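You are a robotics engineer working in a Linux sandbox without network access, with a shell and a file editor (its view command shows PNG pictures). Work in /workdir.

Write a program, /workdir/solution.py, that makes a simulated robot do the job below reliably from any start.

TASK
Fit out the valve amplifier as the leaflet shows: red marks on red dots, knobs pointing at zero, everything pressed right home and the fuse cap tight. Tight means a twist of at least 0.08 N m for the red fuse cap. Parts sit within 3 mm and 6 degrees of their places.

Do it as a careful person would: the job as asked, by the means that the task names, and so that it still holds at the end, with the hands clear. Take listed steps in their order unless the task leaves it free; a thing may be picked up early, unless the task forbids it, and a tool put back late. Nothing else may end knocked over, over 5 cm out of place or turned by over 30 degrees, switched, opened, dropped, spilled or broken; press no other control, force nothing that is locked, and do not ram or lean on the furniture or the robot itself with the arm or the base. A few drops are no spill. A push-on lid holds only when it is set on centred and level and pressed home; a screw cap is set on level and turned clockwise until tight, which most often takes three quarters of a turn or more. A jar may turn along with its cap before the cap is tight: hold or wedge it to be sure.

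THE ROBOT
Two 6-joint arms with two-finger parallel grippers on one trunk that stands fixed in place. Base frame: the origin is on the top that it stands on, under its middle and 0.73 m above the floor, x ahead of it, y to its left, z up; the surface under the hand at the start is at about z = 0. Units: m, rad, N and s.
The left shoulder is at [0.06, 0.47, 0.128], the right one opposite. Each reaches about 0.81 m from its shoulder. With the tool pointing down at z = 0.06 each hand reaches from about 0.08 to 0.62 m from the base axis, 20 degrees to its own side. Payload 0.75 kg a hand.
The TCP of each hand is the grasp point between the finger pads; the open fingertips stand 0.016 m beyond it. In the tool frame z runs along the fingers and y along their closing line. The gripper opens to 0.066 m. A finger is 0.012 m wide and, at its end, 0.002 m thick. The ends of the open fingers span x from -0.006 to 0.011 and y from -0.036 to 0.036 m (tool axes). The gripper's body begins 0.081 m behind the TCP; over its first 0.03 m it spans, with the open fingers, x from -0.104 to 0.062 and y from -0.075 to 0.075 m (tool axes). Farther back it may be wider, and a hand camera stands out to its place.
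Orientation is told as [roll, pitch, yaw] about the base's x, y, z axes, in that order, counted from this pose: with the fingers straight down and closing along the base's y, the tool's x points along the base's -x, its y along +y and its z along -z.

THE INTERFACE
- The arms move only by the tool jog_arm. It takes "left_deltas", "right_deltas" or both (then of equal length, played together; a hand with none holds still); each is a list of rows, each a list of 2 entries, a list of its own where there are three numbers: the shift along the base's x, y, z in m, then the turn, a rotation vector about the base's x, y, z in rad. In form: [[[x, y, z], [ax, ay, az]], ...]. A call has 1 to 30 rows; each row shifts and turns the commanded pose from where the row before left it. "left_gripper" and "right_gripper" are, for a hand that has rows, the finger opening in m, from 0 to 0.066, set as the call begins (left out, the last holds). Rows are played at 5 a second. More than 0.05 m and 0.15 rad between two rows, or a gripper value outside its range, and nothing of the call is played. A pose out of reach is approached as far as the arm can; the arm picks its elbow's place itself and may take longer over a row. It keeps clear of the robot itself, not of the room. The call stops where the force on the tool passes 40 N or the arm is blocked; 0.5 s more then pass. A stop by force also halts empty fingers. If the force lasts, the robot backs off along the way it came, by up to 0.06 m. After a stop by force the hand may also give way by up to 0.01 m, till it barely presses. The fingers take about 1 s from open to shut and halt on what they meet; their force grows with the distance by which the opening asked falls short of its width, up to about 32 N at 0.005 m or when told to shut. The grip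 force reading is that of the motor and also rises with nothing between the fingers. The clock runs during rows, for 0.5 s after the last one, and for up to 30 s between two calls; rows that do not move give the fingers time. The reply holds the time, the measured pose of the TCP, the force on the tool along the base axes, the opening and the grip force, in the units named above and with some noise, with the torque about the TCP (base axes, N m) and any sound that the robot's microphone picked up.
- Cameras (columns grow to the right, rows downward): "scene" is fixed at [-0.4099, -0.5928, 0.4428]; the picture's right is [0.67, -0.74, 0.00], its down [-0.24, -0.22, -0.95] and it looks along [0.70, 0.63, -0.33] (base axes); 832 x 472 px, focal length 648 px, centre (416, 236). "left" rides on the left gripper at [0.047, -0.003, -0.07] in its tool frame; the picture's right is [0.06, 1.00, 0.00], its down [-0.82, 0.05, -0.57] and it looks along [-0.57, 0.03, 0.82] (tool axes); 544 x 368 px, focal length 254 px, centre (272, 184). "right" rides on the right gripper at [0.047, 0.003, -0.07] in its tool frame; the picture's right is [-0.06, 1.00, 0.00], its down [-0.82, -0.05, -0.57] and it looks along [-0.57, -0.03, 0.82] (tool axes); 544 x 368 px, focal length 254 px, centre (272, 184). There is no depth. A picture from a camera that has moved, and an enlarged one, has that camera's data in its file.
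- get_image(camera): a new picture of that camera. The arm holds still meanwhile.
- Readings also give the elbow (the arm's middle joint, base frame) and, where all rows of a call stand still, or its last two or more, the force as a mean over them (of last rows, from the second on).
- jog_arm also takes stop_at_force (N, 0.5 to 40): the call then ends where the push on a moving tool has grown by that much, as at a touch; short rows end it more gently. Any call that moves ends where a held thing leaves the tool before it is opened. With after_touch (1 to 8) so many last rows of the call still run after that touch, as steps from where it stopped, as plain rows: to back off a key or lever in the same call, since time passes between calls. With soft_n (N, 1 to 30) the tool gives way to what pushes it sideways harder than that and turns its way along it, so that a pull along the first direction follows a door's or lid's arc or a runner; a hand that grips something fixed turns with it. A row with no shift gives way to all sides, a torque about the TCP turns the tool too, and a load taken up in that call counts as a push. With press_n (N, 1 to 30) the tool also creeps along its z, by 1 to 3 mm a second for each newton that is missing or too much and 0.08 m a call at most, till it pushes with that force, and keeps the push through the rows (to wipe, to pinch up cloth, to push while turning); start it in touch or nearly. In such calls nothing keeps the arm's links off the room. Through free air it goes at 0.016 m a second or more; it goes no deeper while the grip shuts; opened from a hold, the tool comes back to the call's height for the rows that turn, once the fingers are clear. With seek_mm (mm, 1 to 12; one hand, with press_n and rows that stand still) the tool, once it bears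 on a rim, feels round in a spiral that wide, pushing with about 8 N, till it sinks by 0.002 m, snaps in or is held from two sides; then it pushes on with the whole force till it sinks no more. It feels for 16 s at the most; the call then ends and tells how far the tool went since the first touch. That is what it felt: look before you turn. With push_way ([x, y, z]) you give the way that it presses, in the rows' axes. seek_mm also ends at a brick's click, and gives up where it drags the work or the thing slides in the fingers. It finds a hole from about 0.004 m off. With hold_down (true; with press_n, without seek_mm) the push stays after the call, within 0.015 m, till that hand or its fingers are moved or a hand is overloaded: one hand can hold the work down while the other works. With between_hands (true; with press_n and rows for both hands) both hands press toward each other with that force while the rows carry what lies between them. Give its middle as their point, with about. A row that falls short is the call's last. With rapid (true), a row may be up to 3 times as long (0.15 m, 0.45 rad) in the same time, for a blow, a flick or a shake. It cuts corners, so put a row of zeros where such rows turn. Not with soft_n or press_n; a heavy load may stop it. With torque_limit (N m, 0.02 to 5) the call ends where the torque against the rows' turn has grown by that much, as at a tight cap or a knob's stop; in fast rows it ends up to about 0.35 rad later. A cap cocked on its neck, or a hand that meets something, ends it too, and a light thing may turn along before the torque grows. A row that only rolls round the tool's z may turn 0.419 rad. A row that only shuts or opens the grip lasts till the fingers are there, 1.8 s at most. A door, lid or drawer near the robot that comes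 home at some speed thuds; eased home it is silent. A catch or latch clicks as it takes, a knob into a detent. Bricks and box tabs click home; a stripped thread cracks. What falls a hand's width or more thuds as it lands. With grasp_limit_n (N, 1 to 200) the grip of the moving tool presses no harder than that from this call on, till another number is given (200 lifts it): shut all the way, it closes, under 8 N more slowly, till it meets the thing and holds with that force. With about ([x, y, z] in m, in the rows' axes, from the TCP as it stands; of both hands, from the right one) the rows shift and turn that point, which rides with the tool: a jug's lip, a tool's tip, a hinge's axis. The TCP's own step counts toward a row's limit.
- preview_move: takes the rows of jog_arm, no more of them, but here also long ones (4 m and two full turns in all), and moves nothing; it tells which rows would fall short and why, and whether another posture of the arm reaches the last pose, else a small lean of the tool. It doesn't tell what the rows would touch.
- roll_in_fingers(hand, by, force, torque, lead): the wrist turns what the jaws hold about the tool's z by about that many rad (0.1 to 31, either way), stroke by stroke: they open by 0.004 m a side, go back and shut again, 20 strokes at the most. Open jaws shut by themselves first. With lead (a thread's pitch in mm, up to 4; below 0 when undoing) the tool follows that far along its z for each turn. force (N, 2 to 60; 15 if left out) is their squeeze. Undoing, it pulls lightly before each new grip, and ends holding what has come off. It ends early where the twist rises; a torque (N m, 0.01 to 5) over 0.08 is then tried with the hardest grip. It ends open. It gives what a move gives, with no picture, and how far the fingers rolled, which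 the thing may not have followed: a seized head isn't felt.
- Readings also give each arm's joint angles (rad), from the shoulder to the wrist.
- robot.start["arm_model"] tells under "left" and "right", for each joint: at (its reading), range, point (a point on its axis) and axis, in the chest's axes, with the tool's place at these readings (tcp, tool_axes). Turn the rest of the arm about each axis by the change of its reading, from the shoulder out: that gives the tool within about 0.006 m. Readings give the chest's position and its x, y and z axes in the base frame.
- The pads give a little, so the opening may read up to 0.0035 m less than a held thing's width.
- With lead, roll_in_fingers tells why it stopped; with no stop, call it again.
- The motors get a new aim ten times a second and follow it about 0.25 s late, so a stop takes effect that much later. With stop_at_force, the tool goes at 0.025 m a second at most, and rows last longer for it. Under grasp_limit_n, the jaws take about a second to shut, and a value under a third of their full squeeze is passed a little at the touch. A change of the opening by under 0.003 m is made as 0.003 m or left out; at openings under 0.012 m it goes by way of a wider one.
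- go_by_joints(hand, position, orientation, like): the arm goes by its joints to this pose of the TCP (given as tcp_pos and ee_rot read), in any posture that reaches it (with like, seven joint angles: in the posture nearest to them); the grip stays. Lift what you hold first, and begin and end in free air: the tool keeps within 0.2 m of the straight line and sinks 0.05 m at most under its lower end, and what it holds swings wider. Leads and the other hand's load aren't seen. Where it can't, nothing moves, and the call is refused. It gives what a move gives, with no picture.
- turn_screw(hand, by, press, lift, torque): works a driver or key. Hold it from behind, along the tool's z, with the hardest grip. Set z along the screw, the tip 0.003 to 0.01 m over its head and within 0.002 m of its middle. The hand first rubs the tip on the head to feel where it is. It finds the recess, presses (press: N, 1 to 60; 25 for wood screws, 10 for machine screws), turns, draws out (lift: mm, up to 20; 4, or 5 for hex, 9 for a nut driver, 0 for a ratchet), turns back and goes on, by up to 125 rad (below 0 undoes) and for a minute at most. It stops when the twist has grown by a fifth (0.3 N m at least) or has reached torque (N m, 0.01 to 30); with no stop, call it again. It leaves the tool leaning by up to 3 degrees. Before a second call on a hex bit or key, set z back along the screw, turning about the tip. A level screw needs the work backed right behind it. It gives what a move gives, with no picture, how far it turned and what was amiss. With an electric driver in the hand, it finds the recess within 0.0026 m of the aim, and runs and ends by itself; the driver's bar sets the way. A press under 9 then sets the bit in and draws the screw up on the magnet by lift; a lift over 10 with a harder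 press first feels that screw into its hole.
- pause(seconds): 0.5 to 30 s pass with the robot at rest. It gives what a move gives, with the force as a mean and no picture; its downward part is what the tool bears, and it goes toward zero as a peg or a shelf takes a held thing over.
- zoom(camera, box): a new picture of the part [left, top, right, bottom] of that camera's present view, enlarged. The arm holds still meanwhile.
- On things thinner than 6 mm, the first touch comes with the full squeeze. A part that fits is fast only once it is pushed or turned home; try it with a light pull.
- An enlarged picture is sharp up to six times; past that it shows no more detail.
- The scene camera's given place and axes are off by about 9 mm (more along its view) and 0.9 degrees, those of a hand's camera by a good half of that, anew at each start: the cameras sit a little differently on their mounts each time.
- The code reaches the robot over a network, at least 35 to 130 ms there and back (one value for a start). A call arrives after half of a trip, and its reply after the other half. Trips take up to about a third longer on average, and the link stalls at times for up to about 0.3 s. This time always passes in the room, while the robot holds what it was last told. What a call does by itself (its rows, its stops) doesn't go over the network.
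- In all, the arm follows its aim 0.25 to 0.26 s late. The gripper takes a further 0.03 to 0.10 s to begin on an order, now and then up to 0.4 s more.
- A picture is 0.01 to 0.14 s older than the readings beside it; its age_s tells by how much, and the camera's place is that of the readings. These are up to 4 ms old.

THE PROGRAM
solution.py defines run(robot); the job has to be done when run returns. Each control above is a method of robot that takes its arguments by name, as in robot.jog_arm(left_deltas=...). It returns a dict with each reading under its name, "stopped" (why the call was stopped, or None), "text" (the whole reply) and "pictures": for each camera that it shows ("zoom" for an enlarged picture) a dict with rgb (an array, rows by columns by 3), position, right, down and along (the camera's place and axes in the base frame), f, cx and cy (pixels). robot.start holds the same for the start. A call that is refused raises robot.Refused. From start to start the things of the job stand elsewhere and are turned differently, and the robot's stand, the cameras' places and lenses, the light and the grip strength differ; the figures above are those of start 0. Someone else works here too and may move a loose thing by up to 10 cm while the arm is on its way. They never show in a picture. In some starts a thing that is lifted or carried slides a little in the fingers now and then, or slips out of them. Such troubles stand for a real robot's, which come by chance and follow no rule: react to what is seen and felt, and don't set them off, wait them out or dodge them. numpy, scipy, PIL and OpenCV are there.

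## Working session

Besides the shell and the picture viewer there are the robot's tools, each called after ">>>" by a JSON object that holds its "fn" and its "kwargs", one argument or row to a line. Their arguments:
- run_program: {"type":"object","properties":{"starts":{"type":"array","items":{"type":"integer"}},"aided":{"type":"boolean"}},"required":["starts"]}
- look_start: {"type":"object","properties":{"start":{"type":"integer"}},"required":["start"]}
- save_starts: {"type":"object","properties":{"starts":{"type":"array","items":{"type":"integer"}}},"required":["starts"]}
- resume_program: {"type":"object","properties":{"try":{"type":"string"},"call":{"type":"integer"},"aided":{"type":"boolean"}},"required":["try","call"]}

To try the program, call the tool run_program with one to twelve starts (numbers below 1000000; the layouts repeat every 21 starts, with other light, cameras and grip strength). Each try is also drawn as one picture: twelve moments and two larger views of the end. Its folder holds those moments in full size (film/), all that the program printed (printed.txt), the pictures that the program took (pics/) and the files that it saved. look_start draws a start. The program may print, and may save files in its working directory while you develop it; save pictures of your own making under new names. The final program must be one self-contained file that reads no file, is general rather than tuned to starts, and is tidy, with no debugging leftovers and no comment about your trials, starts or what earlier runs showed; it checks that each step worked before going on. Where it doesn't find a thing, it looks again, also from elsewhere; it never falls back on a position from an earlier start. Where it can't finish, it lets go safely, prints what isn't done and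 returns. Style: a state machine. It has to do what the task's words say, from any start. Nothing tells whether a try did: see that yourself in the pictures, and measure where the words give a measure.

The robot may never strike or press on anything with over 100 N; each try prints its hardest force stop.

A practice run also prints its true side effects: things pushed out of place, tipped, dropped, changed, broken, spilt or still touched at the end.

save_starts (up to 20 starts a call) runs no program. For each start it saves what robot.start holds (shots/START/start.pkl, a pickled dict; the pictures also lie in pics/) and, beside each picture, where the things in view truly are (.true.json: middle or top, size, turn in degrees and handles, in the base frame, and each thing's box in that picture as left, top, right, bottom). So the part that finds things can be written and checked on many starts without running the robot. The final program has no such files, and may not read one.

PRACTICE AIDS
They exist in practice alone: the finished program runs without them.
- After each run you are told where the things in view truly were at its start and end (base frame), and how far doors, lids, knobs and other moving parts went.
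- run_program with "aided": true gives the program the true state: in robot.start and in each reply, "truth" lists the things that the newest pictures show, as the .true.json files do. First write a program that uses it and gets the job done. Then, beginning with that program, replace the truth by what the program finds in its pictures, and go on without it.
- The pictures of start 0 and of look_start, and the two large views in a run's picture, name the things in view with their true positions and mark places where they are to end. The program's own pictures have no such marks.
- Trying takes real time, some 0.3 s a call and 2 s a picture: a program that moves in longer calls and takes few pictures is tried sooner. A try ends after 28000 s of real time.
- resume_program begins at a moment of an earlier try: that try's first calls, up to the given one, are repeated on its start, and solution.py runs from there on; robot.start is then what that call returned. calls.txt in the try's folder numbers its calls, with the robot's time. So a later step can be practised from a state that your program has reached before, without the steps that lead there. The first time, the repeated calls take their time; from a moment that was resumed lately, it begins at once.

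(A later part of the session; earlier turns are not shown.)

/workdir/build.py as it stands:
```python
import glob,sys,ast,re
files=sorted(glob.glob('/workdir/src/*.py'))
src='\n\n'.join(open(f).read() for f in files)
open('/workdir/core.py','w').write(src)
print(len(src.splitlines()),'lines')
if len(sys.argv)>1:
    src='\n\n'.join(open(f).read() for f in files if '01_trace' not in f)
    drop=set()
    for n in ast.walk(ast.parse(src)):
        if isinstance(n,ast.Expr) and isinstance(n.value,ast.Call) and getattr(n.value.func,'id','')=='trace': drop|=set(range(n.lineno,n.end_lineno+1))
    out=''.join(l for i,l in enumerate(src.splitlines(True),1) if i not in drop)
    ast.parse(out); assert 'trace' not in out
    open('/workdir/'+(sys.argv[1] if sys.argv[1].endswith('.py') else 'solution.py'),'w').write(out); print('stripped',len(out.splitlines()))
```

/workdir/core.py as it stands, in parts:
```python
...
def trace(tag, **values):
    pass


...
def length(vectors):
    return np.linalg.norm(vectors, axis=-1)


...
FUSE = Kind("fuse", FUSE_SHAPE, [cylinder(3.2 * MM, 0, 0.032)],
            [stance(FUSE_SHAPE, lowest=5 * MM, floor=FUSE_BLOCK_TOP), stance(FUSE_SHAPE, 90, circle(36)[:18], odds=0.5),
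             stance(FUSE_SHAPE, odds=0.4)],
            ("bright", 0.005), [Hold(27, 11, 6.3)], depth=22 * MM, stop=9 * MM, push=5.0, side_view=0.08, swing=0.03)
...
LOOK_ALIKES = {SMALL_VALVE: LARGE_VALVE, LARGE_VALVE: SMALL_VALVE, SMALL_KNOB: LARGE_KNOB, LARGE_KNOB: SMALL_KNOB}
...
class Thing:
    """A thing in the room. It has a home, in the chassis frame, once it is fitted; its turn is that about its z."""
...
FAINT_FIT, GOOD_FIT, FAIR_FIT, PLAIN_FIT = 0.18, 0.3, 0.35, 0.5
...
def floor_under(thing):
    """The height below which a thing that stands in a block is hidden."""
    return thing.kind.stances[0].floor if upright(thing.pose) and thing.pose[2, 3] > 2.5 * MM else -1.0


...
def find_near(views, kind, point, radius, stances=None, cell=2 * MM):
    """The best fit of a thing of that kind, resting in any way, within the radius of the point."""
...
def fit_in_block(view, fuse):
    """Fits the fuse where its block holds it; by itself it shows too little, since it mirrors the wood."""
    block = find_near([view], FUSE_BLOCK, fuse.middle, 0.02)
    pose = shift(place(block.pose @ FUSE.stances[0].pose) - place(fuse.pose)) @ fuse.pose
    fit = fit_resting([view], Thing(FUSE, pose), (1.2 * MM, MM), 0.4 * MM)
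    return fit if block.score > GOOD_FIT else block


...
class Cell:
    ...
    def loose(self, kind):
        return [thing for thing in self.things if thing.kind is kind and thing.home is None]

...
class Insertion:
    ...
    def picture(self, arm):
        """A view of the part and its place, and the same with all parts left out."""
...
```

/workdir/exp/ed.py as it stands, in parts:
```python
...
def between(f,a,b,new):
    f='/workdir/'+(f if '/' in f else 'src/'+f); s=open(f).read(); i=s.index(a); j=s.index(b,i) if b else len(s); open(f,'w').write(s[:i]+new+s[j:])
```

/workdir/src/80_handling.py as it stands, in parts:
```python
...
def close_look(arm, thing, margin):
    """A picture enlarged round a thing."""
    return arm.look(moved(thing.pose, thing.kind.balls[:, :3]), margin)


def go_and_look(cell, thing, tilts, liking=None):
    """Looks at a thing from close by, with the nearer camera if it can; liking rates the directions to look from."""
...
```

```bash
cd /workdir && cat src/50_view.py src/56_fitting.py; cat exp/h2.py | head -150
```

```text
# ------------------------------------------------------------------------------------------------
# Pictures
# ------------------------------------------------------------------------------------------------

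# The corners of a finger as x, y (from its pad) and z in the tool's frame.
FINGER_OUTLINE = MM * np.array([
    [x, y, z] for z, xs, ys in ((17, (-6, 10), (-1.5, 4)), (-10, (-14, 17), (-1, 15)), (-55, (-25, 30), (0, 32)))
    for x in xs for y in ys])


def finger_corners(tool, opening):
    """For each finger the points that enclose it."""
    return [moved(tool, (FINGER_OUTLINE + [0, opening / 2, 0]) * [1, side, 1]) for side in (1, -1)]


class View:
    """A hand camera's picture, the pose of that camera, and where the picture is of use."""

    def __init__(self, picture, arm):
        self.rgb = picture["rgb"].astype(np.float32)
        self.focal = picture["f"]
        self.centre = np.array([picture["cx"], picture["cy"]]) - 0.5
        self.size = np.array(self.rgb.shape[1::-1])
        self.arm, self.motors = arm, arm.read_joints()
        self.tool = arm.tool
        self.pose = self.tool @ arm.mount
        self.smoothed = {}
        self.free = np.ones(self.rgb.shape[:2], np.uint8)
        # A thin part shows between the fingers right up to the pads.
        self.blot(finger_corners(self.tool, max(arm.opening, 0.013)))

    def blot(self, bodies):
        """Leaves out what the bodies, each given by its corners, cover."""
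        self.free = self.free.copy()
        for corners in bodies:
            if ((corners - place(self.pose)) @ self.pose[:3, 2]).max() > 0.02:
                pixels = np.clip(self.project(corners), -2e4, 2e4)
                cv2.fillConvexPoly(self.free, cv2.convexHull(np.round(pixels).astype(np.int32)), 0)
        self.inner = cv2.erode(self.free, np.ones((7, 7), np.uint8), borderValue=0)

    def without(self, bodies):
        view = copy.copy(self)
        view.blot(bodies)
        return view

    def taken_from(self, pose):
        view = copy.copy(self)
        view.pose = pose
        return view

    def project(self, points, pose=None):
        """Where points lie in the picture; the pose, if given, is the camera's in their frame."""
        pose = self.pose if pose is None else pose
        local = (np.asarray(points) - place(pose)) @ pose[:3, :3]
        return self.centre + self.focal * local[..., :2] / np.maximum(local[..., 2:], 1e-3)

    def rays(self, pixels):
        flat = (np.asarray(pixels, float) - self.centre) / self.focal
        return np.concatenate([flat, np.ones_like(flat[..., :1])], -1) @ self.pose[:3, :3].T

    def on_level(self, pixels, height):
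        """The points at a height that lie behind the pixels."""
        rays = self.rays(pixels)
        return place(self.pose) + rays * (height - self.pose[2, 3]) / np.minimum(rays[..., 2:], -1e-3)

    def shows(self, pixels):
        return sample(self.free, pixels, cv2.INTER_NEAREST) > 0

    def shows_well(self, pixels):
        return sample(self.inner, pixels, cv2.INTER_NEAREST) > 0

    def logs(self, blur):
        """The logarithms of the colours, blurred by about so many pixels."""
        level = round(2 * np.log2(max(blur, 0.6)))
        if level not in self.smoothed:
            self.smoothed[level] = np.log(cv2.GaussianBlur(self.rgb, (0, 0), 2 ** (level / 2)) + 12)
        return self.smoothed[level]


def sample(image, pixels, method=cv2.INTER_LINEAR):
    """The image's values at the pixels (... x 2), zero outside it."""
    flat = np.asarray(pixels, np.float32).reshape(-1, 2)
    count = len(flat)
    padded = np.zeros((count // 1024 + 1, 1024, 2), np.float32)
    padded.reshape(-1, 2)[:count] = np.clip(flat, -10, 1e4)
    values = cv2.remap(image, padded, None, method).reshape(-1, *image.shape[2:])[:count]
    return values.reshape(np.shape(pixels)[:-1] + image.shape[2:])


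def plane(xs, ys, z):
    """The points of a level raster, rows by columns."""
    x, y = np.meshgrid(xs, ys)
    return np.stack([x, y, np.full_like(x, z)], -1)


def peak_offset(before, at, after):
    """Where between its neighbours a sampled peak lies."""
    return np.clip(0.5 * (before - after) / np.minimum(before - 2 * at + after, -1e-9), -1, 1)
# ------------------------------------------------------------------------------------------------
# Fitting a shape's outlines to the edges in pictures
# ------------------------------------------------------------------------------------------------

CLEAR_EDGE = 0.12


@dataclass
class Outline:
    """Points on the outlines of pieces: in the room, in the picture, and their outward normals."""
    points: np.ndarray
    pixels: np.ndarray
    normals: np.ndarray
    owners: np.ndarray


def outline(view, pieces, pose, spacing, hiders=None, floor=-1.0):
    """The outlines that the view can show of the pieces, but for what lies below the floor."""
    camera = inverse(pose) @ view.pose
    points, normals, owners = [], [], []
    for index, piece in enumerate(pieces):
        ring = cv2.convexHull(view.project(piece.corners, camera).astype(np.float32), returnPoints=False).ravel()
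        ring = np.append(ring, ring[0])
        rays = (piece.corners[ring] - place(camera)) @ camera[:3, :3]
        sides = np.cross(rays[1:], rays[:-1])
        run = np.concatenate([[0], np.cumsum(2 * length(sides) / length(rays[1:] + rays[:-1]) + 1e-9)])
        count = max(4, int(run[-1] / spacing))
        marks = (np.arange(count) + 0.5) * run[-1] / count
        side = np.searchsorted(run, marks) - 1
        share = ((marks - run[side]) / (run[side + 1] - run[side]))[:, None]
        points.append(piece.corners[ring[side]] * (1 - share) + piece.corners[ring[side + 1]] * share)
        normals.append(unit(sides[side, :2]))
        owners.append(np.full(count, index))
    points, normals, owners = np.vstack(points), np.vstack(normals), np.concatenate(owners)
    placed = moved(pose, points)
    pixels = view.project(placed)
    seen = view.shows(pixels) & (placed[:, 2] > floor)
    solid = np.array([piece.make == "solid" for piece in pieces])[owners]
    for piece in pieces if hiders is None else hiders:
        exposed = seen & solid if piece.make == "glass" else seen
        if piece.make != "flat" and exposed.any():
            seen[exposed] = ~piece.hides(place(camera), points[exposed])
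    return Outline(placed[seen], pixels[seen], normals[seen], owners[seen])


def contrast(pieces, owners, drops):
    """How well the changes of log colour from inside to outside (n x ... x 3) suit each piece's look."""
    weights = np.float32([LOOKS[piece.look] or (0, 0, 0) for piece in pieces])[owners]
    weights = weights.reshape(len(owners), *[1] * (drops.ndim - 2), 3)
    return np.where(weights.any(-1), (drops * weights).sum(-1), length(drops) * 0.7)


def edge_candidates(view, pieces, line, reach):
    """For each outline point the strongest few edges across it: their distances (m) and strengths."""
    scale = view.focal / np.maximum((line.points - place(view.pose)) @ view.pose[:3, 2], 0.02)
    step = max(0.7, np.median(scale) * reach / 14)
    count = max(int(np.median(scale) * reach / step), 1) + 4
    steps = np.arange(-count, count + 1) * step
    across = line.pixels[:, None] + steps[:, None] * line.normals[:, None]
    along = line.normals[:, None, ::-1] * [-1, 1] * np.maximum(1, 0.4 * MM * scale)[:, None, None]
    profile = sum(sample(view.logs(step * 0.7), across + k * along) for k in (-1, 0, 1)) / 3
    drops = (profile[:, :-4] + 2 * profile[:, 1:-3] - 2 * profile[:, 3:-1] - profile[:, 4:]) / 3
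    response = contrast(pieces, line.owners, drops) * view.shows_well(across[:, 2:-2])
    before, at, after = response[:, :-2], response[:, 1:-1], response[:, 2:]
    strength = np.where((at > before) & (at >= after) & (at > 0), at ** 2 / (at ** 2 + CLEAR_EDGE ** 2), 0)
    offsets = (steps[3:-3] + peak_offset(before, at, after) * step) / scale[:, None]
    best = np.argsort(-strength, 1)[:, :5]
    return np.take_along_axis(offsets, best, 1), np.take_along_axis(strength, best, 1), scale


@dataclass
class Fit:
    """A fitted pose; support tells for each piece what share of its outline lay on edges."""
    pose: np.ndarray
    score: float = 0.0
    support: np.ndarray = None
    amount: np.ndarray = None
    drift: np.ndarray = None


def fit_outlines(views, pieces, pose, frame, doubt, reaches, floor=-1.0, start=None, play=np.zeros((3, 3))):
    """Fits the pieces to the views' edges.

    The pose is what is expected, within doubt (six numbers, in the frame); the search begins at
    start, or there, and reaches less far in each round. All views but the first may have drifted
    together, by about the play's columns.
    """
    x, doubt = np.zeros(9), np.array([*doubt, 1, 1, 1])
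    if start is not None:
        x[:6] = numbers(inverse(frame) @ start @ inverse(pose) @ frame)
    weights = np.array([piece.weight for piece in pieces])
    spacing = max(1.2 * MM, length(np.ptp(np.vstack([piece.corners for piece in pieces]), axis=0)) / 60)
    for reach in reaches:
        current = frame @ motion(x)
        rows = []
        for index, view in enumerate(views):
            view = view.taken_from(shift(play @ x[6:]) @ view.pose) if index else view
            line = outline(view, pieces, current @ inverse(frame) @ pose, spacing, floor=floor)
            if len(line.owners) >= 4:
                offsets, strengths, scale = edge_candidates(view, pieces, line, reach)
                local = moved(inverse(current), line.points)
                nudged = [view.project(moved(frame @ motion(x[:6] + 1e-5 * nudge), local)) for nudge in np.eye(6)]
                slopes = np.einsum("knd,nd->nk", nudged - line.pixels, line.normals) / 1e-5 / scale[:, None]
                slopes = np.hstack([slopes, -slopes[:, :3] @ frame[:3, :3].T @ play * (index > 0)])
                rows.append((offsets, strengths, slopes, line.owners, np.maximum(0.2 * MM, 0.6 / scale)))
        if not rows:
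            return Fit(pose, 0.0, np.zeros(len(pieces)), np.zeros(len(pieces)), np.zeros(3))
        offsets, strengths, slopes, owners, noise = map(np.concatenate, zip(*rows))
        change = np.zeros(9)
        for share in np.geomspace(1 / 2, 1 / 6, 8):
            blur = np.maximum(noise, reach * share)
            belief = strengths * np.exp(-0.5 * ((offsets - (slopes @ change)[:, None]) / blur[:, None]) ** 2)
            total = belief.sum(1) + 1e-9
            trust = 0.3 * weights[owners] * total / (total + 0.15) / blur ** 2
            normal = slopes.T @ (slopes * trust[:, None]) + np.diag(1 / doubt ** 2)
            change = np.linalg.solve(normal, slopes.T @ (trust * (belief * offsets).sum(1) / total) - x / doubt ** 2)
        x = x + change
    misses = (offsets - (slopes @ change)[:, None]) / (1.6 * noise[:, None])
    hits = (strengths * np.exp(-0.5 * misses ** 2)).max(1)
    amount = np.bincount(owners, minlength=len(pieces)) * spacing
    support = np.bincount(owners, hits, len(pieces)) * spacing / (amount + 1e-9)
    score = (support * amount) @ weights / (amount @ weights)
    return Fit(frame @ motion(x) @ inverse(frame) @ pose, score, support, amount, play @ x[6:])


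def scan_outline(view, pieces, poses, shifts, cell, hiders=None, floor=-1.0, spacing=None):
    """How strongly edges support each pose moved by each shift: poses by shifts, in metres of outline."""
    weights = np.array([piece.weight for piece in pieces])
    spacing = spacing or 1.5 * cell
    scale = view.focal / length(place(poses[0]) - place(view.pose))
    step = max(1.0, 0.7 * cell * scale)
    logs = view.logs(0.6 * step)
    scores = np.zeros((len(poses), len(shifts)))
    for index, pose in enumerate(poses):
        line = outline(view, pieces, pose, spacing, hiders, floor)
        if len(line.owners):
            pixels = view.project(line.points[:, None] + shifts)
            normals = step * line.normals[:, None]
            drop = contrast(pieces, line.owners, sample(logs, pixels - normals) - sample(logs, pixels + normals))
            gain = drop * np.abs(drop) / (drop ** 2 + CLEAR_EDGE ** 2) * view.shows_well(pixels)
            scores[index] = spacing * weights[line.owners] @ (np.maximum(gain, -0.3) - 0.15)
    return scores


def best_turn(views, shape, pose, floor=-1.0, turns=circle(72)):
    """The pose turned about its own z so that the marks fit best."""
    poses = pose @ turn("z", turns)
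    scores = sum(scan_outline(view, shape.marks, poses, np.zeros((1, 3)), 0.8 * MM, shape.pieces, floor)[:, 0]
                 for view in views)
    return poses[scores.argmax()]
import sys,os; sys.path[:0]=['/workdir','/workdir/exp']
os.environ.setdefault('OMP_NUM_THREADS','1'); os.environ.setdefault('OPENBLAS_NUM_THREADS','1')
import core
from core import *
from dev import *
import copyreg, traceback, resource, builtins
cv2.setNumThreads(1)
NAMES={'small valve':SMALL_VALVE,'large valve':LARGE_VALVE,'blue can capacitor':CAPACITOR,'red fuse cap':CAP,'large cream knob':LARGE_KNOB,'small cream knob':SMALL_KNOB,'valve guard':GUARD,'beech valve block':VALVE_BLOCK,'beech fuse block':FUSE_BLOCK,'ceramic fuse':FUSE,'leaflet':LEAFLET}
TRUE={k.name:n for n,k in NAMES.items()}
COL={'dark':(0,255,0),'bright':(0,200,255),'red':(255,255,0),'blue':(255,255,0),'wood':(0,80,255),'cream':(255,0,255),'any':(255,0,255)}
class T: n=0; robot=None; f=None; base=0; job=None; seen={}; marks=[]; handled=None
KINDS={k.name:k for k in NAMES.values()}
def kind_named(n): return KINDS[n]
copyreg.pickle(Kind,lambda k:(kind_named,(k.name,)))
def link_from(r,snaps): l=Link.__new__(Link); l.snaps=snaps; l.readings=r; return l
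copyreg.pickle(Link,lambda l:(link_from,(slim(l.readings),l.snaps)))
def ncall(): return len(T.robot.calls)+T.base
def now(): return '[%d|%.0f]'%(ncall(),T.robot.t)
def n6(pose): x=numbers(pose); return np.r_[x[:3]*1000,np.degrees(x[3:])].round(1)
def shot(v,tag,things=(),label='',chassis=None,floor=-1):
    im=np.ascontiguousarray((255*(v.rgb/255)**0.75*(0.75+0.25*v.free[...,None])).astype(np.uint8))
    def dot(p,c,r=0.7): cv2.circle(im,(int(p[0]*16),int(p[1]*16)),int(r*16),c,-1,cv2.LINE_AA,4)
    for pieces,pose in things:
        L=outline(v,pieces,pose,2*MM if len(things)==1 else 5*MM,floor=floor)
        for p,o in zip(L.pixels,L.owners): dot(p,COL[pieces[o].look])
    if chassis is not None:
        for p in v.project(moved(chassis,SPOT_PLACES)):
            if abs(p).max()<2000: dot(p,(255,128,0))
    T.n+=1; cv2.putText(im,'%d %s %s'%(T.n,tag,label),(3,14),0,0.5,(255,255,0),1,cv2.LINE_AA)
    os.makedirs('t',exist_ok=True); cv2.imwrite('t/%03d.jpg'%T.n,im[...,::-1],[1,88]); return T.n
def keep(**k):
    if T.f is None: T.f=open('records.pkl','wb')
    pickle.dump(dict(k,call=ncall(),truth=dict(T.robot.truth)),T.f); T.f.flush()
def true_rel(kind,home):
    """true pose of the part against its home: mm x y z, yaw, tilt"""
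    tr=T.robot.truth
    if TRUE[kind.name] not in tr or 'amplifier chassis' not in tr: return ''
    c=tr['amplifier chassis'][0]; C=on_table(*c['centre'][:2],np.radians(c['yaw'])); want=place(home,kind.shape.middle)
    t=min(tr[TRUE[kind.name]],key=lambda t:length(place(inverse(C),t['centre'])-want))
    return 'TRUE %s yaw %.0f tilt %.0f'%(((place(inverse(C),t['centre'])-want)*1000).round(0),np.degrees(wrapped(np.radians(t['yaw']-c['yaw']))),t['tilt'])
def hook(name,k,r):
    if name in('jog_arm',) and (r.get('stopped') or r.get('heard')): P(now(),'!!',r.get('stopped') or '',r.get('heard') or '')
    j=T.job; busy=TRUE[j.thing.kind.name] if j and j.thing else None
    if j and j.cell.holder: T.handled=busy
    if name not in('start','get_image','zoom'): return
    for n,ts in T.robot.fresh.items():
        if 'key' in n: continue
        old=T.seen.setdefault(n,[]); used=set()
        dist=lambda t,o: length(np.subtract(t['centre'],o['centre']))+0.0008*abs(np.degrees(wrapped(np.radians(t['yaw']-o['yaw']))))
        for t in sorted(ts,key=lambda t:min([dist(t,o) for o in old]+[9])):
            d=[dist(t,o)+9*(i in used) for i,o in enumerate(old)]
            if len(old)<(2 if n=='small valve' else 1) and (not d or min(d)>0.02): used.add(len(old)); old.append(t); continue
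            i=int(np.argmin(d)); used.add(i); mine=n==T.handled
            if d[i]>0.0035 and not mine: P(now(),'MOVED',n,old[i]['centre'],old[i]['yaw'],old[i]['tilt'],'->',t['centre'],t['yaw'],t['tilt'])
            if d[i]>0.0035 or mine: old[i]=t
        if n==T.handled and not j.cell.holder and not j.insertion and j.state is State.LOCATE: T.handled=None
def trace(tag,**k):
    if 'fit' in k:
        f,th=k['fit'],k['thing']; views=k.get('views') or [k['view']]
        pieces=th.kind.shape.pieces if len(f.support)==len(th.kind.shape.pieces) else th.kind.shape.body
        ns=[shot(v,tag,[(pieces,f.pose)],'%s %.2f'%(th.kind.name,f.score),chassis=k.get('chassis')) for v in views]
        arm=k.get('arm')
        keep(tag=tag,n=ns,views=[pack(v) for v in views],kind=th.kind.name,prior=th.pose,pose=f.pose,score=f.score,grip=arm and arm.grip and vars(arm.grip).copy(),chassis=k.get('chassis'))
        extra=''
        if 'error' in k:
            extra=' marks %s ERR %s %s'%(T.marks[-2:],n6(k['error']@shift(UP*th.kind.shape.corners[:,2].min()*(tag=='measure'))),true_rel(th.kind,T.job.insertion.home))
        if tag=='mark': i=len(th.kind.shape.body); extra=' mark %.2f %.0f'%(f.support[i],f.amount[i]*1000)
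        if tag=='swung': extra=' (stayed %.2f)'%k['stayed']
        if tag=='held': extra=' (slid %.2f kept %.2f)'%T.slid
        P(now(),tag,ns,th.kind.name,'%.2f'%f.score,'d',n6(inverse(th.pose)@f.pose),extra)
    elif tag=='seek':
        a=k['arm']
        if k['before']: T.tool=a.tool
        else: P(now(),'SEEK moved',((place(a.tool)-place(T.tool))*1000).round(1),np.degrees(rotation_vector(a.tool@inverse(T.tool))).round(1))
    elif tag=='slid': T.slid=(k['score'],k['kept'])
    elif tag=='marks': T.marks=T.marks[-1:]+[k['count']]
    elif tag=='push':
        a=k['arm']; P('   push F%.0f left %.1f'%(k['force'],k['left']*1000),(k['miss']*1000).round(1),a.reading('wrist_force'),k['reply']['stopped'] or '',k['reply'].get('heard') or '')
    elif tag=='grip':
        g=k['grip']; z=g.pose[:3,2]; P(now(),'grip',k['arm'].name,'cost %.2f h%.0f w%.0f tilt %.0f eye'%(k['cost'],place(g.pose,UP*g.back)[2]*1000,g.width*1000,np.degrees(np.arccos(-z[2]))),(place(g.pose@k['arm'].mount)*1000).round())
    elif tag=='closed':
        a=k['arm']; P(now(),'closed %.1f gap %.0f F %.1f miss'%(a.opening*1000,k['gap']*1000,a.reading('finger_force')),n6(inverse(k['target'])@a.tool))
    elif tag=='above rest':
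        a=k['arm']; P(now(),tag,n6(inverse(k['rest'])@a.carried().pose))
    elif tag=='state':
        j=k['job']; os.makedirs('cp',exist_ok=True); pickle.dump(j,open('cp/%d.pkl'%ncall(),'wb')); P(now(),'==',j.state.name,j.steps[0].kind.name if j.steps else '','cpu %.0f'%time.process_time())
    elif tag=='setback':
        e=k['setback']; tb=traceback.extract_tb(e.__traceback__)
        P(now(),'SETBACK',k['job'].state.name,type(e).__name__,e,'|',' '.join('%s:%d'%(f.name,f.lineno) for f in tb[1:]))
    elif tag=='done':
        j=k['job']; P(now(),'DONE',j.thing.kind.name,'legs',j.set_downs+1,'snapped',j.insertion.snapped,'presses',j.insertion.presses,'tries',j.insertion.tries,true_rel(j.thing.kind,j.thing.home))
    elif tag=='chassis':
        c=T.robot.truth.get('amplifier chassis'); P(now(),tag,k['arm'].name,k['count'],None if k['chassis'] is None else n6(k['chassis']),c and (c[0]['centre'],c[0]['yaw']))
    elif tag=='identify': P('   identify',[q.name for q in k['kinds']],np.sort(k['scores'],1)[:,::-1][:,:4].round(2).tolist())
    elif tag=='survey':
        c=k['cell']; ns=[shot(v,tag,[(t.kind.shape.body,t.pose) for t in c.things]) for v in k['views']]
        keep(tag=tag,n=ns,views=[pack(v) for v in k['views']],chassis=c.chassis,things=[(t.kind.name,t.pose,t.home) for t in c.things]); o=[]
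        for th in c.things:
            tr=[np.array(t['centre']) for t in T.seen.get(TRUE[th.kind.name],[])]
            if th.home is None: o.append('%s %s'%(th.kind.name,'%.0f'%(min(length(th.middle-x) for x in tr)*1000) if tr else (th.middle*1000).round()))
        P(now(),tag,ns[0],ns[-1],'; '.join(o),'clutter',len(c.clutter))
    else: P(now(),tag,' '.join('%s=%s'%(a,round(float(b),3) if isinstance(b,(float,np.floating)) else b) for a,b in k.items()))
core.trace=trace
core.print=lambda *a: P(now(),'PRINT',*a) if a[0].startswith(('Not','All')) else None
def finish(robot):
    robot.get_image(camera='scene')
    a=T.job.cell.arms
    for arm in a: arm.look()
    P(now(),'END cpu %.0f rss %.0f'%(time.process_time(),resource.getrusage(0).ru_maxrss/1024))
    for s in STEPS: P('   FINAL',s.kind.name,true_rel(s.kind,s.home))
@guarded
def full(robot):
    T.robot=robot; robot.hook=hook; hook('start',{},robot.start); T.job=Job(robot); T.job.run(); finish(robot)
def resumed(run,call,prepare=None):
    @guarded
    def go(robot):
        T.robot=robot; T.base=call; robot.hook=hook
        T.job=j=pickle.load(open('/workdir/runs/%s/cp/%d.pkl'%(run,call),'rb')); j.cell.link.robot=robot
        if prepare: prepare(j)
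        j.run(); finish(robot)
    return go
def custom(run,call,f):
    @guarded
    def go(robot):
        T.robot=robot; T.base=call; robot.hook=hook
        T.job=j=pickle.load(open('/workdir/runs/%s/cp/%d.pkl'%(run,call),'rb')); j.cell.link.robot=robot
        f(j)
    return go
def start_number(): return int(os.getcwd().split('start')[-1].split('_')[0])
def part(steps_for):
    @guarded
    def go(robot):
        T.robot=robot; robot.hook=hook; hook('start',{},robot.start); T.job=Job(robot); T.job.steps=steps_for(start_number()); T.job.run(); finish(robot)
    return go
```

```bash
cd /workdir && for f in runs/0{29,30,31,32}_start*/log.txt; do grep -H -n -i "left the tool\|thud\|slipped" $f | cut -c1-220; done | head -40; cat src/40_space.py | sed -n 1,110p
```

```text
runs/029_start49/log.txt:133:[285|438] !! stopped in row 8 (left hand): the held thing left the tool; the commanded pose is now the measured one 
runs/029_start49/log.txt:134:[285|438] SETBACK TAKE Setback the left arm was held up: stopped in row 8 (left hand): the held thing left the tool; the commanded pose is now the measured one | take:2735 take:2183 back_off:
runs/029_start49/log.txt:267:[497|738] !! stopped in row 9 (left hand): the held thing left the tool; the commanded pose is now the measured one 
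runs/029_start49/log.txt:268:[497|738] SETBACK TAKE Setback the left arm was held up: stopped in row 9 (left hand): the held thing left the tool; the commanded pose is now the measured one | take:2735 take:2183 back_off:
runs/029_start49/log.txt:580:[1062|1533] !! stopped in row 1 (right hand): the held thing left the tool; the commanded pose is now the measured one thud
runs/029_start49/log.txt:581:[1062|1533] SETBACK SET_DOWN Setback the right arm was held up: stopped in row 1 (right hand): the held thing left the tool; the commanded pose is now the measured one | set_down:2752 set_dow
runs/030_start57/log.txt:471:[862|1476] !! stopped in row 8 (left hand): the held thing left the tool; the commanded pose is now the measured one 
runs/030_start57/log.txt:472:[862|1476] SETBACK TAKE Setback the left arm was held up: stopped in row 8 (left hand): the held thing left the tool; the commanded pose is now the measured one | take:2784 take:2194 back_off
runs/030_start63/log.txt:26:[130|221] !! stopped in row 6 (left hand): the held thing left the tool; the commanded pose is now the measured one 
runs/030_start63/log.txt:27:[130|221] SETBACK TAKE Setback the left arm was held up: stopped in row 6 (left hand): the held thing left the tool; the commanded pose is now the measured one | take:2784 take:2194 back_off:4
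runs/032_start74/log.txt:442:[838|1396] !! stopped in row 14 (left hand): the held thing left the tool; the commanded pose is now the measured one 
runs/032_start74/log.txt:443:[838|1396] SETBACK SET_DOWN Setback the left arm was held up: stopped in row 14 (left hand): the held thing left the tool; the commanded pose is now the measured one | set_down:2837 set_down:
runs/032_start78/log.txt:322:[549|831] !! stopped in row 9 (right hand): the held thing left the tool; the commanded pose is now the measured one 
runs/032_start78/log.txt:323:[549|831] SETBACK TAKE Setback the right arm was held up: stopped in row 9 (right hand): the held thing left the tool; the commanded pose is now the measured one | take:2822 take:2253 back_of
runs/032_start78/log.txt:431:[745|1142] !! stopped in row 5 (right hand): the held thing left the tool; the commanded pose is now the measured one 
runs/032_start78/log.txt:432:[745|1142] SETBACK SET_DOWN Setback the right arm was held up: stopped in row 5 (right hand): the held thing left the tool; the commanded pose is now the measured one | set_down:2837 set_down
# ------------------------------------------------------------------------------------------------
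# Free space. The robot is a set of balls, everything else a set of boxes and cylinders.
# ------------------------------------------------------------------------------------------------

# Balls as x, y, z and radius in the tool's frame; a finger's y counts from its pad.
FINGER_BALLS = MM * np.array([
    [-1.5, 1, 14, 2.5], [6.5, 1, 14, 2.5], [-2, 2.5, 6, 4], [7, 2.5, 6, 4], [-5, 5.5, -5, 6], [9, 5.5, -5, 6],
    [-9, 9.5, -18, 9], [12, 9.5, -18, 9], [-13, 13, -33, 12], [15, 13, -33, 12],
    [-16, 17, -50, 14], [18, 17, -50, 14], [0, 20, -64, 16]])
HAND_BALLS = MM * np.array(
    [[x, y, -99, 22] for x in (-7, 9) for y in (-58, -30, 0, 30, 58)]
    + [[-93, y, -98, 15] for y in (-14, 14)]
    + [[51, 0, -73, 12], [35, 0, -80, 12], [-45, 0, -115, 24], [-82, -14, -123, 30], [-82, 14, -123, 30],
       [0, 0, -135, 36], [0, 0, -170, 42], [0, 0, -205, 50]])
FOREARM_BALLS = MM * np.array([[0, 0, z, 38] for z in (0, 50, 100, 150, 200, 250)])
UPPER_ARM_BALLS = MM * np.array([[0, 0, 300, 40]])


@dataclass
class Solid:
    """A box about the middle of its pose or, if round, a cylinder along its z."""
    pose: np.ndarray
    half: tuple
    round: bool = False

    def distance(self, points):
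        local = np.abs((points - place(self.pose)) @ self.pose[:3, :3])
        if self.round:
            excess = np.stack([np.hypot(local[..., 0], local[..., 1]) - self.half[0],
                               local[..., 2] - self.half[2]], -1)
        else:
            excess = local - self.half
        return length(np.maximum(excess, 0)) + np.minimum(excess.max(-1), 0)

    def at(self, pose):
        return Solid(pose @ self.pose, self.half, self.round)

    @property
    def corners(self):
        x, y, z = self.half
        return moved(self.pose, lathe([(-z, x), (z, x)], sides=12) if self.round else brick((-x, x), (-y, y), (-z, z)))

    def balls(self):
        """Small balls that stand for the solid when it is carried."""
        points = np.stack(grid(*(np.linspace(-half, half, int(half / 0.02) + 2) for half in self.half)), -1)
        if self.round:
            points[:, :2] *= self.half[0] / np.maximum(length(points[:, :2]), self.half[0])[:, None]
        return np.column_stack([moved(self.pose, points), np.full(len(points), 3 * MM)])


def box(low, high):
    low, high = np.array(low, float), np.array(high, float)
    return Solid(shift((low + high) / 2), tuple((high - low) / 2))


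def cylinder(radius, bottom, top, x=0.0, y=0.0):
    return Solid(shift([x, y, (bottom + top) / 2]), (radius, radius, (top - bottom) / 2), True)


def rod(start, end, radius):
    way = np.subtract(end, start)
    pose = shift(start) @ turn("z", np.arctan2(way[1], way[0])) @ turn("y", np.arctan2(length(way[:2]), way[2]))
    return cylinder(radius, 0, length(way)).at(pose)


TABLE = box([-2, -2, -1], [2, 2, 0])
ROBOT_BODY = [cylinder(0.055, 0, 0.09), rod([0, 0, 0.05], [-0.22, 0, 0.75], 0.035),
              *(cylinder(radius, 0, top, *shoulder_of(side)[:2]) for side in SIDES.values()
                for radius, top in ((0.113, 0.095), (0.06, 0.2)))]
WORK_LIMITS = [box([0.70, -2, 0], [2, 2, 2]), box([-2, 0.62, 0], [2, 2, 2])]


def gripper_balls(gap):
    finger = FINGER_BALLS + [0, gap / 2, 0, 0]
    return np.vstack([finger, finger * [1, -1, 1, 1], HAND_BALLS])


def placed_balls(poses, balls):
    return moved(poses, balls[:, :3]), balls[:, 3]


def clearance(centres, radii, solids):
    """The least distance between balls (... x n x 3) and solids."""
    least = np.full(centres.shape[:-2], np.inf)
    flat = centres.reshape(-1, *centres.shape[-2:])
    if not len(flat):
        return least
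    low, high = flat.min(0), flat.max(0)
    middles, reach = (low + high) / 2, length(high - low) / 2 + radii + 0.05
    for solid in solids:
        near = solid.distance(middles) < reach
        if near.any():
            least = np.minimum(least, (solid.distance(centres[..., near, :]) - radii[near]).min(-1))
    return np.minimum(least, 0.05)


def arm_clearance(arm, joints, solids, gap, load=None):
    """The least distance of an arm, and of the balls of its load, from the solids."""
    frames = link_poses(arm.side, joints)
    balls = gripper_balls(gap) if load is None else np.vstack([gripper_balls(gap), load])
    groups = [placed_balls(frames[6], balls), placed_balls(frames[2], FOREARM_BALLS), placed_balls(frames[1], UPPER_ARM_BALLS)]
    centres, radii = zip(*groups)
    return clearance(np.concatenate(centres, -2), np.concatenate(radii), solids)


def arm_solids(arm, joints):
    """An arm as an obstacle for the other one."""
    frames = link_poses(arm.side, joints)
    hand = [box([-0.03, -0.08, -0.125], [0.035, 0.08, -0.07]), box([-0.11, -0.04, -0.155], [0, 0.04, -0.095]),
            box([0.02, -0.015, -0.09], [0.065, 0.015, -0.06]), cylinder(0.05, -0.24, -0.11),grep: runs/031_start*/log.txt: No such file or directory
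```

```bash
cd /workdir && cat > /tmp/e1.py <<'EOF'
import sys; sys.path.insert(0,'/workdir/exp')
from ed import *
between('80_handling.py','def locate(cell, thing):','    trace("locate"','''def fit_nearby(view, kind, thing):
    """The fit of that kind of thing about where the given one is thought to be."""
    radius = min(0.012 + thing.kind.size / 6, 0.028)
    if kind is not FUSE:
        return find_near([view], kind, thing.middle, radius)
    return fit_in_block(view, thing) if floor_under(thing) > 0 else find_near([view], FUSE, thing.middle, radius, FUSE.stances[1:])


def locate(cell, thing):
    """Finds the thing's pose from close by, and tells it from its look-alike; returns the view.

    A thing that turns out to be some way off is looked at anew, since part of it may have been out of the picture.
    """
    tilts = (5, 20, 35, 50) if floor_under(thing) < 0 else (25, 35) if thing.kind is FUSE else (45, 55)
    view, aim = go_and_look(cell, thing, tilts), thing
    for looks_left in (2, 1, 0):
        fit = fit_nearby(view, thing.kind, aim)
        found = Thing(thing.kind, fit.pose)
        if not looks_left or fit.score < FAINT_FIT or length(found.middle - aim.middle) < 0.012:
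            break
        view, aim = close_look(view.arm, found, 0.035), found
    for other in cell.loose(LOOK_ALIKES.get(thing.kind))[:1]:
        rival = fit_nearby(view, other.kind, aim)
        trace("rival", score=rival.score)
        if rival.score > max(fit.score + 0.03, GOOD_FIT):
            thing.kind, other.kind, fit = other.kind, thing.kind, rival
''')
EOF
cat exp/ed.py; python3 /tmp/e1.py; sed -n 28,66p src/80_handling.py; python3 build.py
```

```text
def sub(f,a,b,cnt=1):
    f='/workdir/'+(f if '/' in f else 'src/'+f); s=open(f).read(); assert a in s,(f,a); open(f,'w').write(s.replace(a,b,cnt))
def between(f,a,b,new):
    f='/workdir/'+(f if '/' in f else 'src/'+f); s=open(f).read(); i=s.index(a); j=s.index(b,i) if b else len(s); open(f,'w').write(s[:i]+new+s[j:])
def fit_nearby(view, kind, thing):
    """The fit of that kind of thing about where the given one is thought to be."""
    radius = min(0.012 + thing.kind.size / 6, 0.028)
    if kind is not FUSE:
        return find_near([view], kind, thing.middle, radius)
    return fit_in_block(view, thing) if floor_under(thing) > 0 else find_near([view], FUSE, thing.middle, radius, FUSE.stances[1:])


def locate(cell, thing):
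    """Finds the thing's pose from close by, and tells it from its look-alike; returns the view.

    A thing that turns out to be some way off is looked at anew, since part of it may have been out of the picture.
    """
    tilts = (5, 20, 35, 50) if floor_under(thing) < 0 else (25, 35) if thing.kind is FUSE else (45, 55)
    view, aim = go_and_look(cell, thing, tilts), thing
    for looks_left in (2, 1, 0):
        fit = fit_nearby(view, thing.kind, aim)
        found = Thing(thing.kind, fit.pose)
        if not looks_left or fit.score < FAINT_FIT or length(found.middle - aim.middle) < 0.012:
            break
        view, aim = close_look(view.arm, found, 0.035), found
    for other in cell.loose(LOOK_ALIKES.get(thing.kind))[:1]:
        rival = fit_nearby(view, other.kind, aim)
        trace("rival", score=rival.score)
        if rival.score > max(fit.score + 0.03, GOOD_FIT):
            thing.kind, other.kind, fit = other.kind, thing.kind, rival
    trace("locate", view=view, thing=thing, fit=fit)
    if fit.score < GOOD_FIT:
        raise cell.refute(thing)
    change = inverse(thing.pose) @ fit.pose
    thing.turn_known &= bool(length(place(change, thing.kind.shape.middle) - thing.kind.shape.middle) < 7 * MM and lean(change) < 0.15)
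    thing.pose = fit.pose @ turn("z", -heading(change) * (thing.turn_known and bool(thing.kind.shape.marks)))
    return view


def find_mark(cell, thing, view):
    """Finds how a part is turned about its axis, from as many sides as it takes.

    If the mark does not show, it is taken to be on the side that was seen least, unless the part
2973 lines
```

```bash
cd /workdir && cp dev_full.py solution.py && cat dev_full.py && rm -rf bak/src_0610 && cp -r src bak/src_0610
```

```text
import sys; sys.path[:0]=['/workdir','/workdir/exp']
import h2
def run(robot): h2.full(robot)
```

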